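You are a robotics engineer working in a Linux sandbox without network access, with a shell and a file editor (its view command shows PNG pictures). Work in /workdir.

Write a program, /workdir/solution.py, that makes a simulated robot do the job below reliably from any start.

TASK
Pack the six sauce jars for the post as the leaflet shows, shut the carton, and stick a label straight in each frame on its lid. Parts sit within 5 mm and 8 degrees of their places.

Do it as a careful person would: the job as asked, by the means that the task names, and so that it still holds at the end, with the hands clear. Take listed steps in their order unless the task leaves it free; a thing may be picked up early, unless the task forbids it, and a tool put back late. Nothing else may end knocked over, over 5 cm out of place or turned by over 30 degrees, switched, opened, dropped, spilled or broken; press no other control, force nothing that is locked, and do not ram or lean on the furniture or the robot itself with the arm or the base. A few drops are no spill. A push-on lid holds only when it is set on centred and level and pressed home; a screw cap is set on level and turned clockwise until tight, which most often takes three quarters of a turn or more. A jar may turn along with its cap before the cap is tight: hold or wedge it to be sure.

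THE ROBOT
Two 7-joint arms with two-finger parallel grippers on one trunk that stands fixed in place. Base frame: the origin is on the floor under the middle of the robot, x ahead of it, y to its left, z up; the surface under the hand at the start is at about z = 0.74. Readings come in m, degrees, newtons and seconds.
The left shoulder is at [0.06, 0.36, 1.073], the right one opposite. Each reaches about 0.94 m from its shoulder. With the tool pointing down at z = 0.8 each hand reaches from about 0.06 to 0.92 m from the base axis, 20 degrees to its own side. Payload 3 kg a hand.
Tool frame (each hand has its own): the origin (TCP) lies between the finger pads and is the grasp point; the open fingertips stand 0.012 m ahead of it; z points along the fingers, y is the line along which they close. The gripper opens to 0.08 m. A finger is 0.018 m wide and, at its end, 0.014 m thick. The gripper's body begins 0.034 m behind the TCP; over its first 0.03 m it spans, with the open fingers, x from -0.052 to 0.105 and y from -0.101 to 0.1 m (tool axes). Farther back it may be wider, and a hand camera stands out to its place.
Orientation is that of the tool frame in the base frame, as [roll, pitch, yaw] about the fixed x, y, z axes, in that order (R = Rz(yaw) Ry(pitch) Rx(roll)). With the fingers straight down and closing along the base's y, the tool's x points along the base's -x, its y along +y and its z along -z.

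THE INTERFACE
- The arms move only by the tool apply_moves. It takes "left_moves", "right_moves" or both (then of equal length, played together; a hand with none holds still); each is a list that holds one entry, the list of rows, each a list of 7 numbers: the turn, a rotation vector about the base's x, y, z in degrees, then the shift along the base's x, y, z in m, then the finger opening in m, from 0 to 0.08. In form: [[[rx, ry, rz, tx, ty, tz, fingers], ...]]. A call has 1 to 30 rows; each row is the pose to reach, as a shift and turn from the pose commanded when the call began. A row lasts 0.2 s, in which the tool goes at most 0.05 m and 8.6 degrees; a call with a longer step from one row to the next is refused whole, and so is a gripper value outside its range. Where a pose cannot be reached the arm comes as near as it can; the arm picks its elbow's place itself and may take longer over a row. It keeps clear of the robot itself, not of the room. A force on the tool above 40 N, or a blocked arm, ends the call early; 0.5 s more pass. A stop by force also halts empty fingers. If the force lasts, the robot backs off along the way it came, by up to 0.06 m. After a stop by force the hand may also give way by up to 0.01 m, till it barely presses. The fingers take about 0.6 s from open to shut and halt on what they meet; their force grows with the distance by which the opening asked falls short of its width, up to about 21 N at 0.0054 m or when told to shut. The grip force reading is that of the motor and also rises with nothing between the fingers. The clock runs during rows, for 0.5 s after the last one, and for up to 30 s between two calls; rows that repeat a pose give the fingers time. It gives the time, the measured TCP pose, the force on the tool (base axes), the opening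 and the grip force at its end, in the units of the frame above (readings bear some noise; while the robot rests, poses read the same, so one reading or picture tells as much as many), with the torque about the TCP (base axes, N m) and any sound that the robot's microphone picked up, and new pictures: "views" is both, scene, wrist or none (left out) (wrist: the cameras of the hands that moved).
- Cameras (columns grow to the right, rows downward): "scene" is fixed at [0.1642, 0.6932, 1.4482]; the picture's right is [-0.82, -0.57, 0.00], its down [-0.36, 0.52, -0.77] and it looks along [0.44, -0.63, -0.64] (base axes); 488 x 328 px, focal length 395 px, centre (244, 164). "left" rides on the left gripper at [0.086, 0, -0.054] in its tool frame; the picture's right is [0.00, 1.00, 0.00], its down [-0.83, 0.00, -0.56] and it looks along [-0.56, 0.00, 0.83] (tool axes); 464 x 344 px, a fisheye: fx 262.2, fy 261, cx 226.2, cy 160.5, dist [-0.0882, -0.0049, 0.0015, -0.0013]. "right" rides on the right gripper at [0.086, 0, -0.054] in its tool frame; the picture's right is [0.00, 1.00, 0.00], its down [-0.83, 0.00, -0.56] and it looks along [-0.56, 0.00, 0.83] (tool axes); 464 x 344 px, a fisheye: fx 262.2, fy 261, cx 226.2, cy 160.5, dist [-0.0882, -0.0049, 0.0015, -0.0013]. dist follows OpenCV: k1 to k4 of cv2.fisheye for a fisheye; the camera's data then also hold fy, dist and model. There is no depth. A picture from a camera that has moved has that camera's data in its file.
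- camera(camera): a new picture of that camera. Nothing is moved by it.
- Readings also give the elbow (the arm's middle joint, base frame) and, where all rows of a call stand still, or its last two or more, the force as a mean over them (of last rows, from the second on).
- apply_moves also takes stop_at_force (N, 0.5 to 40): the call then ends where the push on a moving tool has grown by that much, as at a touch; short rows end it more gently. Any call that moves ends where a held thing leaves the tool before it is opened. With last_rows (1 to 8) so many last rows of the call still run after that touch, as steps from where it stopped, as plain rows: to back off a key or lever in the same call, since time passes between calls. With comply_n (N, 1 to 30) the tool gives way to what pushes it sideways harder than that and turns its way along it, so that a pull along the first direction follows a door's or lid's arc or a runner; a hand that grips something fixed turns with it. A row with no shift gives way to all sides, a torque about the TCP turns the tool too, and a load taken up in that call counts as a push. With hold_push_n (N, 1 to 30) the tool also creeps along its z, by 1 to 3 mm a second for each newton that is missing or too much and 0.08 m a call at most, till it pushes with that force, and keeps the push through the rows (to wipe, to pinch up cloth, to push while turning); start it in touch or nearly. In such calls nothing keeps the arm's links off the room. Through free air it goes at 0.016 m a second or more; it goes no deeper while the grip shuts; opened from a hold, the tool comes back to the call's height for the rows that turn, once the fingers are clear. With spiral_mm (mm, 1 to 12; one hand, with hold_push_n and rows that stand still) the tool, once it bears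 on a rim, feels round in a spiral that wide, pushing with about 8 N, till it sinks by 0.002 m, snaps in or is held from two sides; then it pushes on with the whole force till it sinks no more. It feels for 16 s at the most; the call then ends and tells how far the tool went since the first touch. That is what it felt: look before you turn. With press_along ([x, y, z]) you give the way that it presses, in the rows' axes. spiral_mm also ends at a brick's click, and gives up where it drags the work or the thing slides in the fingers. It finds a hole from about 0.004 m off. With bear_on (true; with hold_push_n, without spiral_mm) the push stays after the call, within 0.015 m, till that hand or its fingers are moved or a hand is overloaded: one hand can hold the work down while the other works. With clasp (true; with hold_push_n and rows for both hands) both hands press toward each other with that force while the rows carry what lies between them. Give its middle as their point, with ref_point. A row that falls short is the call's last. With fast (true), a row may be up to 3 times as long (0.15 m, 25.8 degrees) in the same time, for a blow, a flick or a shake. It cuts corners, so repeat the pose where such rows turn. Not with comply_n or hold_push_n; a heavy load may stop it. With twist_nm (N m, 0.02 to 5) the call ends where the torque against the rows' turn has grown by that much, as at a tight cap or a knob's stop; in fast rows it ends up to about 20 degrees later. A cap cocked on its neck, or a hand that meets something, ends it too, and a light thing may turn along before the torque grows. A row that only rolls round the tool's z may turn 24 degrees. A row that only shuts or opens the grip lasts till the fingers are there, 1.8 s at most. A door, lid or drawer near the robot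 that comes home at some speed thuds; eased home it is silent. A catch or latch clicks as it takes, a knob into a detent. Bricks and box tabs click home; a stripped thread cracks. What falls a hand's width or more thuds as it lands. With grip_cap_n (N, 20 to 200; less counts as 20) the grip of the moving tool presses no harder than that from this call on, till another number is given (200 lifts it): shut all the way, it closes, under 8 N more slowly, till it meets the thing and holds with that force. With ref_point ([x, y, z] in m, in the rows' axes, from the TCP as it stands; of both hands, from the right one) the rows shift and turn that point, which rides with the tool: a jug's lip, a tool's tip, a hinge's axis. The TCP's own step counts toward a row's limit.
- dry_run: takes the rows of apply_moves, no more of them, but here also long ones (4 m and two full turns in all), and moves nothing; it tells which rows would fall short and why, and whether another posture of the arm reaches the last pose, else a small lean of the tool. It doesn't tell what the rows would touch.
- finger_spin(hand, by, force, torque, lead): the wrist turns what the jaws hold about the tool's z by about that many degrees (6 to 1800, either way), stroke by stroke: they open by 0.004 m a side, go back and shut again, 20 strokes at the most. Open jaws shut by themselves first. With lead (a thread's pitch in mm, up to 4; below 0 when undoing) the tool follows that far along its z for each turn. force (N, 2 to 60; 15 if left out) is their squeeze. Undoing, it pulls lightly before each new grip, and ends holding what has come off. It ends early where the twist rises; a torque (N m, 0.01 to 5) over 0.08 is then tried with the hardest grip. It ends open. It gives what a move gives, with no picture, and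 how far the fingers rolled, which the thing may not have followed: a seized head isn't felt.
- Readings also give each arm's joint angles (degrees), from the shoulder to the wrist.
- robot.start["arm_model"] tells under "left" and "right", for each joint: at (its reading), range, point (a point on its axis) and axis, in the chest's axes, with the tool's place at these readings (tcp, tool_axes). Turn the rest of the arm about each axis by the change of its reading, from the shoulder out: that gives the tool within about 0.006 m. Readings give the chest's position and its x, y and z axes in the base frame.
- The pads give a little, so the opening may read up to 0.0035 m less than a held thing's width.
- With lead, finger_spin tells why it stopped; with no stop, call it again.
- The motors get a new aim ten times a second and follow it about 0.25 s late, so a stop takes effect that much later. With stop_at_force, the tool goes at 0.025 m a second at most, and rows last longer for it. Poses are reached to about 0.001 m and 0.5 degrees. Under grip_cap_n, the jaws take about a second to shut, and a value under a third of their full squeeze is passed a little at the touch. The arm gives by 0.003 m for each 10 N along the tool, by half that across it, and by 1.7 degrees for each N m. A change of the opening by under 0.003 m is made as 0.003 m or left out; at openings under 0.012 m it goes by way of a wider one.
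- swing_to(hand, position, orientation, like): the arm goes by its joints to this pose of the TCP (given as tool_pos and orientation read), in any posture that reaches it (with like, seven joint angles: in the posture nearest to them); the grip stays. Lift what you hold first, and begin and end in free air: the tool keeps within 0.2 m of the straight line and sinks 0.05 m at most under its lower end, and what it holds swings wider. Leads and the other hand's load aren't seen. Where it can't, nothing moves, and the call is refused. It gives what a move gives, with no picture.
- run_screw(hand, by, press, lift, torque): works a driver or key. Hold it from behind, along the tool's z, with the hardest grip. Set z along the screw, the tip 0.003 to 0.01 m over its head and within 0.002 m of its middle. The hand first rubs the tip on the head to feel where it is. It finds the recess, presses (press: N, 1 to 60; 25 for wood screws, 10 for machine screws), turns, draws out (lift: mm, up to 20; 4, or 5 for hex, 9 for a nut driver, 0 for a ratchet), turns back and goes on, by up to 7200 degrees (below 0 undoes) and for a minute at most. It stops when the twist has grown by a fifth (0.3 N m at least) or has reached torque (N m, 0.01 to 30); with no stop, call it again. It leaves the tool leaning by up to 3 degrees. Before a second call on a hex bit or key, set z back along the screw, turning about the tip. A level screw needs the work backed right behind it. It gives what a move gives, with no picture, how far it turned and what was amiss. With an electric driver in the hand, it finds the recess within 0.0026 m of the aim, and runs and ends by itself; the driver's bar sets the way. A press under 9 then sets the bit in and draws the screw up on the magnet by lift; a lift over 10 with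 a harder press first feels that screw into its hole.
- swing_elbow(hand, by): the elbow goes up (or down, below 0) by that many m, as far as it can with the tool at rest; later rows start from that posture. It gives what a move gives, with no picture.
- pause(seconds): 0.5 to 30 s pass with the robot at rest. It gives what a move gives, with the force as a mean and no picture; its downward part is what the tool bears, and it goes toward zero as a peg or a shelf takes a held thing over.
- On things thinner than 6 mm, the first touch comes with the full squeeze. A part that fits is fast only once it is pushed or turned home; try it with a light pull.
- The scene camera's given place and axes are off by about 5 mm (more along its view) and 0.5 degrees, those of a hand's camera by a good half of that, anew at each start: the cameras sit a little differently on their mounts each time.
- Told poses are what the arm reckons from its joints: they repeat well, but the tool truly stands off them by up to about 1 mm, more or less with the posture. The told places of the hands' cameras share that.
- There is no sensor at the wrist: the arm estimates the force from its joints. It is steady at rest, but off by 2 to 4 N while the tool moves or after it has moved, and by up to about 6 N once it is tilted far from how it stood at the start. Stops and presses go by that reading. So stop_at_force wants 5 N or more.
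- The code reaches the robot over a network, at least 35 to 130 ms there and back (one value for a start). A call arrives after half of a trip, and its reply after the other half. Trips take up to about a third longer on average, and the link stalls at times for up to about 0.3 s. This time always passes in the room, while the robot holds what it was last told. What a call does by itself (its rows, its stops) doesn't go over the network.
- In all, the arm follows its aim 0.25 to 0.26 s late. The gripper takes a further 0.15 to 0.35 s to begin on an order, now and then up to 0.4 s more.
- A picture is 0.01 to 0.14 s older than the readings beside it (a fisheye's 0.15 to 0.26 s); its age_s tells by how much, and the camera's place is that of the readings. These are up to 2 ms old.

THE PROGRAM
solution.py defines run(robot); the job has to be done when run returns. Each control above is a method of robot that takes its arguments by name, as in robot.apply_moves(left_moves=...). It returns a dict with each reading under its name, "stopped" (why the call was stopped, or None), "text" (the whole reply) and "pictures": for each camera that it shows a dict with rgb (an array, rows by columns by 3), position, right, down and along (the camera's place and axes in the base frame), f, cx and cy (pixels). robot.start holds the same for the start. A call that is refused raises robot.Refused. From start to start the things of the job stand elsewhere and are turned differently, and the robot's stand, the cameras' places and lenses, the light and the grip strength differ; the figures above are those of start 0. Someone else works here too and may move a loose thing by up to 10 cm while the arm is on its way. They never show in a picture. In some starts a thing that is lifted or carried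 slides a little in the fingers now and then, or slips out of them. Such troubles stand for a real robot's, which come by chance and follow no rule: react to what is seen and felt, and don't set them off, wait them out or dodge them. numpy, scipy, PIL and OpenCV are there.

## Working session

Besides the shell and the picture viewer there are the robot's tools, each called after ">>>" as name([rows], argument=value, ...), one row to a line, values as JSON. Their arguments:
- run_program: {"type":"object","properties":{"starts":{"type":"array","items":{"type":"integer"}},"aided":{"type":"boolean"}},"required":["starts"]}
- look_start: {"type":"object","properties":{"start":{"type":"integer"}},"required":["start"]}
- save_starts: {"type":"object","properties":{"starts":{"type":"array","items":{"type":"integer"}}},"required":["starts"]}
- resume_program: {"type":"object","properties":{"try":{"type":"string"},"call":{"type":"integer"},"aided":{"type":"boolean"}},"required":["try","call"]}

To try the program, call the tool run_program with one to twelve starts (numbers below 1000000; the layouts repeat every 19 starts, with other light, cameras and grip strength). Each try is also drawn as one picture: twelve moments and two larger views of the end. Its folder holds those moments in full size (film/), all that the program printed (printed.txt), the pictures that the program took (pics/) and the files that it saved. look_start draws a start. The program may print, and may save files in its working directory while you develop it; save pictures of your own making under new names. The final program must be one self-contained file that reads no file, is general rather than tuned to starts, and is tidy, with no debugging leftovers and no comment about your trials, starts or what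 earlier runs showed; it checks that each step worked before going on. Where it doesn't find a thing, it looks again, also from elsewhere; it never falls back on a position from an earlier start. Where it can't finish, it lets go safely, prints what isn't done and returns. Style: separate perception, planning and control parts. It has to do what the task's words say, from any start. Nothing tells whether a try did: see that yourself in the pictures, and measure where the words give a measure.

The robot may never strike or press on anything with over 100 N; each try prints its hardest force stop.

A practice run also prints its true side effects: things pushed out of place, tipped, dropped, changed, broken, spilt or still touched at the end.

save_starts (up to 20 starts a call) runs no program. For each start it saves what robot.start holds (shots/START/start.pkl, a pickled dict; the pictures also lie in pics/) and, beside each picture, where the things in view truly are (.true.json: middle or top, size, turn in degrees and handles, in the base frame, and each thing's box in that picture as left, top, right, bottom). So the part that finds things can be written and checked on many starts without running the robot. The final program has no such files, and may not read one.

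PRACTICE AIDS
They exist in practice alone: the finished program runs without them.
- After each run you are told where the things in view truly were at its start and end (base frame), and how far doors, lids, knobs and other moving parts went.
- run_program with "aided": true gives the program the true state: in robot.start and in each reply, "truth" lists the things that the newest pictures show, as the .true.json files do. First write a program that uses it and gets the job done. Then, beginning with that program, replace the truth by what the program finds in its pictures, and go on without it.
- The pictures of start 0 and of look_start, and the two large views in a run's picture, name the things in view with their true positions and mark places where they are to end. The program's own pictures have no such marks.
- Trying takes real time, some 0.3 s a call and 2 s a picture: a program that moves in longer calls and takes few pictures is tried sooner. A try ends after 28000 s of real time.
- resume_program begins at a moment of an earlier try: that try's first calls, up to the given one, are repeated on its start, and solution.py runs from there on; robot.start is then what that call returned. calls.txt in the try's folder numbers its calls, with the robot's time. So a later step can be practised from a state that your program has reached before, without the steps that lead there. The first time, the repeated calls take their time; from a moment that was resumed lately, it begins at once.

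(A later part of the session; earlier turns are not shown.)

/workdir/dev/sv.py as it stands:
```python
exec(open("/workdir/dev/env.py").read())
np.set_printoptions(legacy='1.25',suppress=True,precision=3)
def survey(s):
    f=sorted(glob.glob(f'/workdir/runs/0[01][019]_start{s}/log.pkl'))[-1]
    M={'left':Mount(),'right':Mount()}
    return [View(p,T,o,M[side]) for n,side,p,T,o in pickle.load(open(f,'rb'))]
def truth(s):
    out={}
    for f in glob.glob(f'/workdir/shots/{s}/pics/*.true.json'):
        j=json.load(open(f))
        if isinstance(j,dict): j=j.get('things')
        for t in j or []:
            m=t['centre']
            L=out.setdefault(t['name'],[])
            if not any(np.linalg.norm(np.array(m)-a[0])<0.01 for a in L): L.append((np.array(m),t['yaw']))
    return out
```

View /workdir/tmp/s0_scene.png

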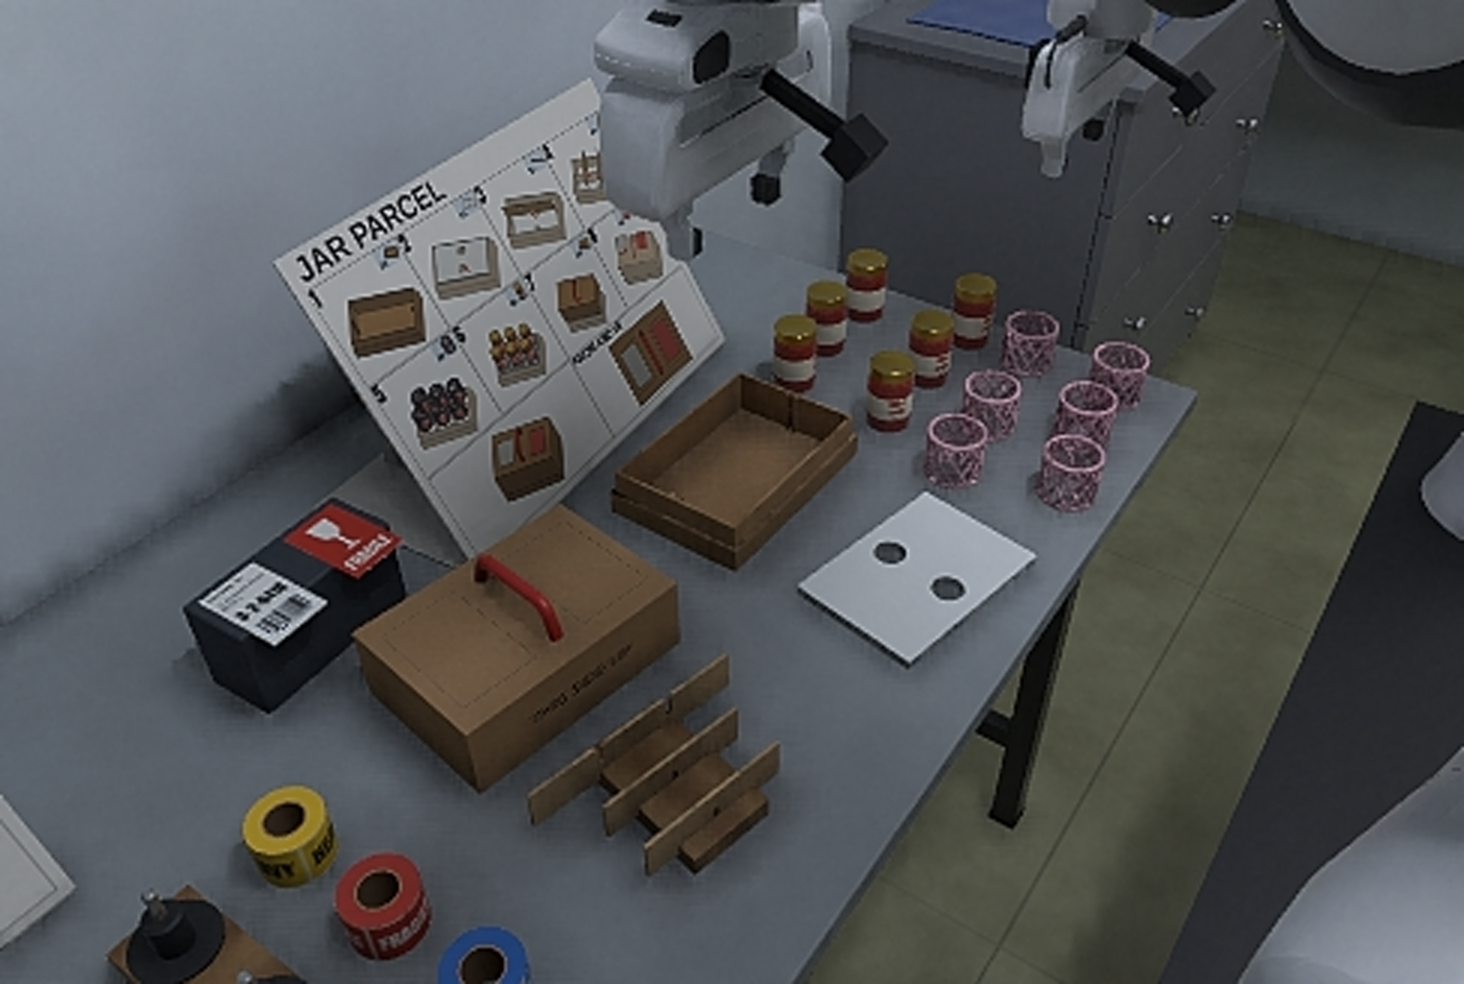

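```bash
cd /workdir; cat runs/005_start0/printed.txt | cut -c1-200 | sed -n 121,200p; python3 dev/t8.py
```

```text
t156.2 right [501.3 -212.2 820.1 | 179.90 -0.20 -134.80] err [-0.2 -0.7  0.1] [-0.1  0.2 -0.2] F [ 0.6 -0.1 -1.9] T [-0.07, 0.0, -0.12] op 0.0664 gf 0.0 stop None ['stops so far: 1, the hardest at 55 
t157.2 right [501.9 -211.7 820.1 | 180.00 0.20 -135.30] err [ 0.4 -0.2  0.1] [ 0.  -0.2  0.3] F [ 0.2 -0.5 -2.7] T [0.14, -0.07, -0.17] op 0.0664 gf 0.1 stop None ['stops so far: 1, the hardest at 55 
t158.1 right [501.5 -210.8 820.1 | 179.90 -0.10 -134.90] err [0.  0.7 0.1] [-0.1  0.1 -0.1] F [ 0.2 -0.1 -2.9] T [0.09, -0.32, -0.24] op 0.0664 gf 0.0 stop None ['stops so far: 1, the hardest at 55 N'
   PIC slv_pre
t160.2 right [501.5 -211.6 789.7 | 179.90 -0.10 -134.90] err [ 0.  -0.1 -0.3] [-0.1  0.1 -0.1] F [-1.1  1.1 -1.9] T [-0.35, -0.17, -0.07] op 0.0664 gf 0.1 stop None ['stops so far: 1, the hardest at 5
t162.1 right [501.5 -211.4 789.3 | 179.80 -0.10 -134.90] err [ 0.   0.2 -0.4] [-0.1  0.   0. ] F [-1.5  0.7 -2. ] T [-0.14, -0.26, -0.13] op 0.0527 gf 0.1 stop None ['stops so far: 1, the hardest at 5
t163.3 right [501.5 -211.3 789.9 | 179.80 -0.10 -134.90] err [0.  0.1 0.6] [0. 0. 0.] F [-1.4  0.5 -2.2] T [-0.09, -0.28, -0.15] op 0.0459 gf 11.6 stop stopped in row 2 (right hand): the held thing le
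   PIC slv_grip
t164.7 right [501.5 -211.2 790.6 | 179.70 -0.10 -134.80] err [0.  0.1 0.7] [-0.1  0.  -0.1] F [-1.3  1.1 -1.9] T [-0.1, -0.32, -0.19] op 0.0451 gf 2.0 stop stopped in row 2 (right hand): the held thin
t166.2 right [502.0 -212.0 869.7 | 179.80 0.00 -134.90] err [ 0.5 -0.5 -0.3] [-0.2  0.  -0.1] F [ 0.5 -0.4  0. ] T [-0.11, 0.0, -0.13] op 0.0456 gf 2.9 stop None ['stops so far: 1, the hardest at 55 N
   PIC slv_lift
t168.9 right [685.4 0.5 843.8 | -179.70 0.10 -135.30] err [-0.7  1.  -0.2] [ 0.3 -0.1 -0. ] F [-1.2 -0.1 -1.1] T [-0.21, -0.25, -0.12] op 0.0456 gf 2.9 stop None ['stops so far: 1, the hardest at 55 N
t169.9 right [686.4 -0.9 844.0 | 179.70 -0.20 -135.30] err [ 0.3 -0.4  0. ] [-0.3  0.2 -0. ] F [-1.  -0.5 -1.5] T [-0.08, -0.18, -0.1] op 0.0456 gf 2.3 stop None ['stops so far: 1, the hardest at 55 N
t170.8 right [685.9 -0.6 844.1 | -179.70 0.20 -135.30] err [-0.2 -0.1  0.1] [ 0.3 -0.2 -0. ] F [-0.8 -0.7 -0.7] T [-0.07, -0.19, -0.1] op 0.0456 gf 2.5 stop None ['stops so far: 1, the hardest at 55 N
t171.8 right [686.3 -0.6 844.4 | 179.90 -0.10 -135.60] err [ 0.2 -0.1  0.4] [-0.1  0.1  0.3] F [ 0.2  0.  -1.8] T [-0.05, -0.08, -0.05] op 0.0456 gf 2.9 stop None ['stops so far: 1, the hardest at 55 
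   PIC slv_hover
t173.9 right [686.4 -0.4 810.1 | 179.90 -0.10 -135.60] err [0.3 0.1 0.1] [-0.1  0.1  0.3] F [ 1.3  2.3 -1.5] T [-0.31, -0.01, -0.12] op 0.0456 gf 2.5 stop None ['stops so far: 1, the hardest at 55 N']
t176.0 right [686.1 -0.6 803.1 | 179.90 -0.10 -135.10] err [ 0.  -0.1  0.1] [-0.1  0.1 -0.2] F [ 0.7  1.6 -1.1] T [-0.19, 0.1, -0.07] op 0.0456 gf 2.6 stop None ['stops so far: 1, the hardest at 55 N'
t177.4 right [686.1 -0.6 803.1 | 179.90 -0.10 -135.10] err [0. 0. 0.] [0. 0. 0.] F [ 0.8  1.8 -1.1] T [-0.21, 0.1, -0.07] op 0.0597 gf 0.1 stop None ['stops so far: 1, the hardest at 55 N']
t178.8 right [685.5 -0.1 873.7 | -180.00 0.10 -135.10] err [-0.6  0.4 -0.3] [-0.  -0.1 -0.2] F [ 1.7  2.1 -0.6] T [-0.12, 0.11, -0.11] op 0.0597 gf 0.2 stop None ['stops so far: 1, the hardest at 55 N
   PIC slv_done
t181.1 right [586.4 -164.2 836.1 | -179.80 0.20 -135.10] err [-0.1 -0.7  0.1] [ 0.2 -0.2  0.1] F [ 0.2  1.4 -0.1] T [-0.2, -0.01, -0.14] op 0.0597 gf 0.1 stop None ['stops so far: 1, the hardest at 55
t182.0 right [586.5 -162.9 836.3 | -179.80 0.20 -135.10] err [0.  0.6 0.3] [ 0.2 -0.2  0.1] F [ 0.1  1.  -0.2] T [-0.1, -0.1, -0.25] op 0.0597 gf 0.0 stop None ['stops so far: 1, the hardest at 55 N']
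t183.0 right [587.2 -163.7 836.1 | -179.90 -0.30 -135.10] err [ 0.7 -0.2  0.1] [0.1 0.3 0.1] F [ 0.   1.  -0.1] T [-0.2, -0.22, -0.17] op 0.0597 gf 0.1 stop None ['stops so far: 1, the hardest at 55 N
t184.0 right [586.3 -163.6 835.8 | 179.60 -0.20 -135.20] err [-0.2 -0.1 -0.2] [-0.4  0.2  0.2] F [ 0.4  0.5 -0.8] T [-0.12, -0.1, 0.06] op 0.0597 gf 0.0 stop None ['stops so far: 1, the hardest at 55 
   PIC jar_pre
t185.9 right [586.1 -163.2 805.3 | 179.90 0.00 -134.80] err [-0.4  0.3 -0.7] [-0.1  0.  -0.2] F [ 0.6 -2.  -0.4] T [0.15, -0.23, -0.1] op 0.0597 gf 0.0 stop None ['stops so far: 1, the hardest at 55 N
t187.2 right [586.2 -163.1 805.7 | 179.90 0.00 -134.80] err [0.1 0.1 0.4] [0. 0. 0.] F [ 0.4 -2.1 -0.3] T [0.2, -0.21, -0.08] op 0.0432 gf 20.9 stop None ['stops so far: 1, the hardest at 55 N']
   PIC jar_grip
t189.1 right [586.2 -163.8 896.2 | -179.90 0.10 -134.80] err [-0.3 -0.3  0.2] [ 0.1 -0.1 -0.2] F [ 1.1  1.1 -3.2] T [-0.11, 0.16, -0.17] op 0.0432 gf 20.8 stop None ['stops so far: 1, the hardest at 5
   PIC jar_lift
t191.0 right [686.4 -63.7 875.0 | 180.00 0.30 -135.30] err [ 0.7 -0.2  0. ] [-0.  -0.3 -0. ] F [ 0.2 -1.1  1. ] T [0.08, -0.1, -0.05] op 0.0432 gf 21.4 stop None ['stops so far: 1, the hardest at 55 N
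t191.9 right [685.2 -63.3 874.6 | 179.90 -0.20 -135.30] err [-0.5  0.2 -0.4] [-0.1  0.2 -0. ] F [ 0.3 -0.9 -1. ] T [0.21, -0.03, 0.0] op 0.0432 gf 21.2 stop None ['stops so far: 1, the hardest at 55 N
t192.9 right [686.5 -63.8 875.1 | -179.70 0.00 -135.40] err [ 0.8 -0.3  0.1] [0.3 0.  0.1] F [ 0.2 -1.5 -0.8] T [0.26, -0.07, -0.22] op 0.0432 gf 21.4 stop None ['stops so far: 1, the hardest at 55 N'
t193.9 right [685.3 -63.7 875.2 | -179.70 0.00 -135.40] err [-0.4 -0.2  0.2] [0.3 0.  0.1] F [ 0.3 -1.9 -0.9] T [0.14, -0.03, 0.06] op 0.0432 gf 20.7 stop None ['stops so far: 1, the hardest at 55 N']
   PIC jar_hover
t196.4 right [685.6 -63.4 849.9 | 179.80 0.10 -135.40] err [-0.1  0.1 -0.1] [-0.2 -0.1  0.1] F [-0.6  1.5 -1.5] T [-0.2, -0.2, 0.0] op 0.0432 gf 21.2 stop None ['stops so far: 1, the hardest at 55 N']
t198.5 right [685.7 -62.7 825.9 | 179.80 0.10 -135.30] err [-0.   0.8 -0.1] [-0.2 -0.1 -0. ] F [-0.6 -0.1 -1.8] T [-0.09, -0.21, -0.09] op 0.0432 gf 20.9 stop None ['stops so far: 1, the hardest at 55
t200.9 right [685.6 -63.6 816.8 | -179.80 0.00 -135.40] err [-0.1 -0.1 -0.2] [0.2 0.  0.1] F [-0.6 -1.2 -2.9] T [0.02, -0.04, -0.08] op 0.0432 gf 21.3 stop None ['stops so far: 1, the hardest at 55 N'
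t202.3 right [685.6 -63.8 817.2 | -179.80 0.00 -135.40] err [ 0.  -0.2  0.4] [0. 0. 0.] F [-1.2 -0.7 -1.1] T [-0.15, -0.23, -0.08] op 0.054 gf 0.0 stop None ['stops so far: 1, the hardest at 55 N']
t203.6 right [685.8 -63.7 890.1 | 179.70 0.00 -135.40] err [ 0.1 -0.2  0.1] [-0.3 -0.   0.1] F [ 1.5 -0.6 -1.4] T [0.09, 0.13, -0.12] op 0.054 gf 0.0 stop None ['stops so far: 1, the hardest at 55 N']
   PIC jar_done
t207.3 right [349.5 -499.2 1049.5 | 180.00 -0.10 180.00] err [-0.5  0.8 -0.5] [0.  0.1 0. ] F [ 1.3  0.5 -1.1] T [-0.23, 0.09, -0.14] op 0.054 gf 0.1 stop None ['stops so far: 1, the hardest at 55 N']
t209.9 left [660.2 280.3 875.5 | 179.90 -0.20 171.90] err [ 0.9 -0.2 -0.5] [-0.1  0.2 -0. ] F [ 1.   0.3 -0.6] T [0.0, 0.3, -0.14] op 0.0394 gf 0.1 stop None ['stops so far: 1, the hardest at 55 N']
t210.9 left [658.6 279.8 876.3 | 179.90 -0.20 171.90] err [-0.7 -0.7  0.3] [-0.1  0.2 -0. ] F [0.8 0.1 0.4] T [-0.02, 0.25, -0.07] op 0.0394 gf 0.0 stop None ['stops so far: 1, the hardest at 55 N']
t211.8 left [659.7 280.7 876.3 | -179.70 0.20 171.90] err [0.4 0.2 0.3] [ 0.3 -0.2 -0. ] F [ 0.2  0.3 -0.6] T [-0.06, 0.17, 0.03] op 0.0394 gf 0.1 stop None ['stops so far: 1, the hardest at 55 N']
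t212.8 left [659.5 281.0 875.7 | 179.90 -0.20 171.90] err [ 0.2  0.5 -0.3] [-0.1  0.2 -0. ] F [ 0.9  0.7 -1.4] T [-0.02, 0.16, -0.15] op 0.0394 gf 0.1 stop None ['stops so far: 1, the hardest at 55 N'
   PIC lid_pre
t215.1 left [659.2 280.7 835.6 | 179.60 0.10 171.90] err [-0.1  0.2 -0.4] [-0.4 -0.1 -0. ] F [ 0.5 -0.1 -1.2] T [-0.02, 0.21, -0.06] op 0.0394 gf 0.1 stop None ['stops so far: 1, the hardest at 55 N']
t216.1 left [659.0 280.2 835.7 | -179.70 0.10 171.90] err [-0.3 -0.3 -0.3] [ 0.3 -0.1 -0. ] F [ 0.1  0.  -0.8] T [0.0, 0.14, -0.13] op 0.0394 gf 0.0 stop None ['stops so far: 1, the hardest at 55 N']
t217.0 left [659.0 280.1 836.8 | 179.90 -0.20 171.90] err [-0.3 -0.4  0.8] [-0.1  0.2 -0. ] F [ 0.4 -0.1 -1.2] T [0.0, 0.15, -0.17] op 0.0394 gf 0.1 stop None ['stops so far: 1, the hardest at 55 N']
t218.0 left [659.9 280.6 835.6 | -179.70 0.10 171.80] err [ 0.6  0.1 -0.4] [ 0.3 -0.1  0.1] F [ 0.5  0.6 -0.6] T [-0.07, 0.15, 0.08] op 0.0394 gf 0.1 stop None ['stops so far: 1, the hardest at 55 N']
t219.4 left [659.9 280.6 835.6 | -179.70 0.10 171.80] err [0. 0. 0.] [0. 0. 0.] F [ 0.6  0.5 -0.7] T [-0.07, 0.16, 0.08] op 0.01 gf 20.7 stop None ['stops so far: 1, the hardest at 55 N']
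   PIC lid_grip
t221.7 left [658.9 281.1 956.7 | 179.90 0.00 171.80] err [-0.4  0.6  0.7] [-0.1 -0.   0.1] F [ 0.7 -1.  -1.2] T [0.24, 0.26, -0.06] op 0.01 gf 21.3 stop None ['stops so far: 1, the hardest at 55 N']
   PIC lid_lift
t225.9 left [654.7 -0.6 929.0 | 180.00 0.20 179.30] err [ 0.1 -0.3 -1. ] [ 0.  -0.2  0.4] F [ 0.2  0.  -1.1] T [-0.11, 0.15, -0.06] op 0.01 gf 20.8 stop None ['stops so far: 1, the hardest at 55 N']
t226.9 left [655.3 -0.6 930.8 | 179.60 0.00 179.80] err [ 0.7 -0.3  0.8] [-0.4  0.  -0.1] F [-0.1 -0.1 -1.4] T [0.07, 0.12, -0.06] op 0.01 gf 21.5 stop None ['stops so far: 1, the hardest at 55 N']
t227.9 left [653.9 -0.1 929.7 | -179.70 -0.20 179.80] err [-0.7  0.2 -0.3] [ 0.3  0.2 -0.1] F [ 0.  -0.3 -1.2] T [0.06, 0.12, -0.09] op 0.01 gf 21.1 stop None ['stops so far: 1, the hardest at 55 N']
t228.8 left [654.7 0.0 929.8 | 180.00 0.20 179.80] err [ 0.1  0.3 -0.2] [-0.  -0.2 -0.1] F [ 0.1  0.6 -1. ] T [-0.05, 0.2, -0.09] op 0.01 gf 20.9 stop None ['stops so far: 1, the hardest at 55 N']
   PIC lid_hover
t231.3 left [654.7 -0.4 888.3 | 180.00 0.20 179.80] err [ 0.1 -0.1  0.3] [-0.  -0.2 -0.1] F [ 0.2 -0.5  0.6] T [0.11, 0.13, 0.0] op 0.01 gf 21.0 stop None ['stops so far: 1, the hardest at 55 N']
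t232.3 left [654.9 -0.4 888.1 | 179.90 -0.50 179.30] err [ 0.3 -0.1  0.1] [-0.1  0.5  0.4] F [ 0.1 -0.1 -1.1] T [-0.01, 0.1, -0.05] op 0.01 gf 20.7 stop None ['stops so far: 1, the hardest at 55 N']
t233.3 left [654.8 -0.4 888.2 | 180.00 0.20 179.80] err [ 0.2 -0.1  0.2] [-0.  -0.2 -0.1] F [ 0.3 -0.1 -1.3] T [-0.05, 0.18, -0.04] op 0.01 gf 20.7 stop None ['stops so far: 1, the hardest at 55 N']
t234.3 left [654.4 -0.5 887.5 | 180.00 0.30 179.80] err [-0.2 -0.2 -0.5] [-0.  -0.3 -0.1] F [-0.2  0.5 -0.8] T [-0.05, 0.2, 0.04] op 0.01 gf 21.1 stop None ['stops so far: 1, the hardest at 55 N']
   PIC lid_low
t238.9 left [653.8 -1.5 863.4 | -179.90 0.20 179.40] err [-0.8 -1.2  5. ] [ 0.1 -0.2  0.3] F [-4.1 -0.3  6.7] T [0.07, -0.04, 0.0] op 0.01 gf 20.8 stop None ['stops so far: 1, the hardest at 55 N']
t240.2 left [654.9 -0.4 858.7 | -179.80 0.00 179.70] err [ 0.3 -0.1  4.7] [ 0.2 -0.  -0. ] F [-6.9  2.4 15.1] T [0.06, 0.02, -0.15] op 0.01 gf 21.1 stop None ['stops so far: 1, the hardest at 55 N']
t242.4 left [654.9 -0.4 858.9 | -179.80 0.00 179.70] err [0.  0.  0.2] [0. 0. 0.] F [ 0.5  0.9 -0.9] T [0.0, 0.18, -0.06] op 0.0402 gf 0.1 stop None ['stops so far: 1, the hardest at 55 N']
t243.8 left [654.6 1.6 920.9 | 179.80 -0.30 179.70] err [ 0.   1.9 -9.1] [-0.2  0.3 -0. ] F [-0.3 -0.2 -1.1] T [0.04, 0.03, -0.1] op 0.0402 gf 0.1 stop None ['stops so far: 1, the hardest at 55 N']
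   PIC lid_done
0 feeder [805.4 314.4 826.0 | 0.00 0.00 -86.65] lid [658.4 279.5 740.0 | 0.00 0.00 -98.13]
1 feeder [943.1 242.0 826.0 | 0.00 -0.00 -92.01] lid [688.7 215.9 740.0 | 0.00 -0.00 -86.63]
2 feeder [852.0 344.6 826.0 | 0.00 0.00 -106.14] lid [661.3 355.8 740.0 | 0.00 0.00 -91.57]
3 feeder [808.9 338.9 826.0 | 0.00 0.00 -83.76] lid [670.8 299.4 740.0 | 0.00 0.00 -91.73]
4 feeder [828.7 223.1 826.0 | 0.00 -0.00 -69.55] lid [607.7 335.4 740.0 | -0.00 0.00 -89.79]
5 feeder [684.9 419.6 826.0 | 0.00 0.00 -117.48] lid [526.7 362.7 740.0 | 0.00 0.00 -104.29]
6 feeder [780.0 189.2 826.0 | 0.00 0.00 -84.35] lid [621.2 222.9 740.0 | 0.00 0.00 -89.12]
7 feeder [767.5 425.8 826.0 | 0.00 0.00 -90.38] lid [572.5 397.3 740.0 | -0.00 0.00 -108.95]
8 feeder [924.9 354.3 826.0 | 0.00 0.00 -70.28] lid [685.3 339.1 740.0 | 0.00 0.00 -98.62]
9 feeder [798.7 395.2 826.0 | 0.00 0.00 -123.35] lid [634.3 429.2 740.0 | 0.00 0.00 -92.79]
10 feeder [863.4 269.6 826.0 | 0.00 -0.00 -78.11] lid [633.8 360.8 740.0 | 0.00 0.00 -82.42]
11 feeder [862.9 241.2 826.0 | 0.00 0.00 -106.12] lid [713.7 240.1 740.0 | 0.00 -0.00 -98.46]
12 feeder [852.1 172.1 826.0 | 0.00 -0.00 -61.15] lid [658.8 185.8 740.0 | 0.00 0.00 -100.82]
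13 feeder [892.1 273.5 826.0 | 0.00 -0.00 -68.31] lid [604.5 330.4 740.0 | 0.00 0.00 -65.05]
14 feeder [757.2 220.4 826.0 | 0.00 0.00 -96.70] lid [576.0 280.6 740.0 | 0.00 0.00 -67.60]
15 feeder [857.9 362.9 826.0 | 0.00 0.00 -97.40] lid [619.9 348.0 740.0 | 0.00 0.00 -84.56]
16 feeder [855.8 316.3 826.0 | 0.00 -0.00 -85.54] lid [603.3 359.2 740.0 | 0.00 0.00 -96.39]
17 feeder [725.8 305.0 826.0 | 0.00 0.00 -87.09] lid [588.3 255.0 740.0 | 0.00 0.00 -90.70]
18 feeder [877.9 345.0 826.0 | 0.00 0.00 -81.83] lid [716.1 284.5 740.0 | 0.00 -0.00 -88.63]
```

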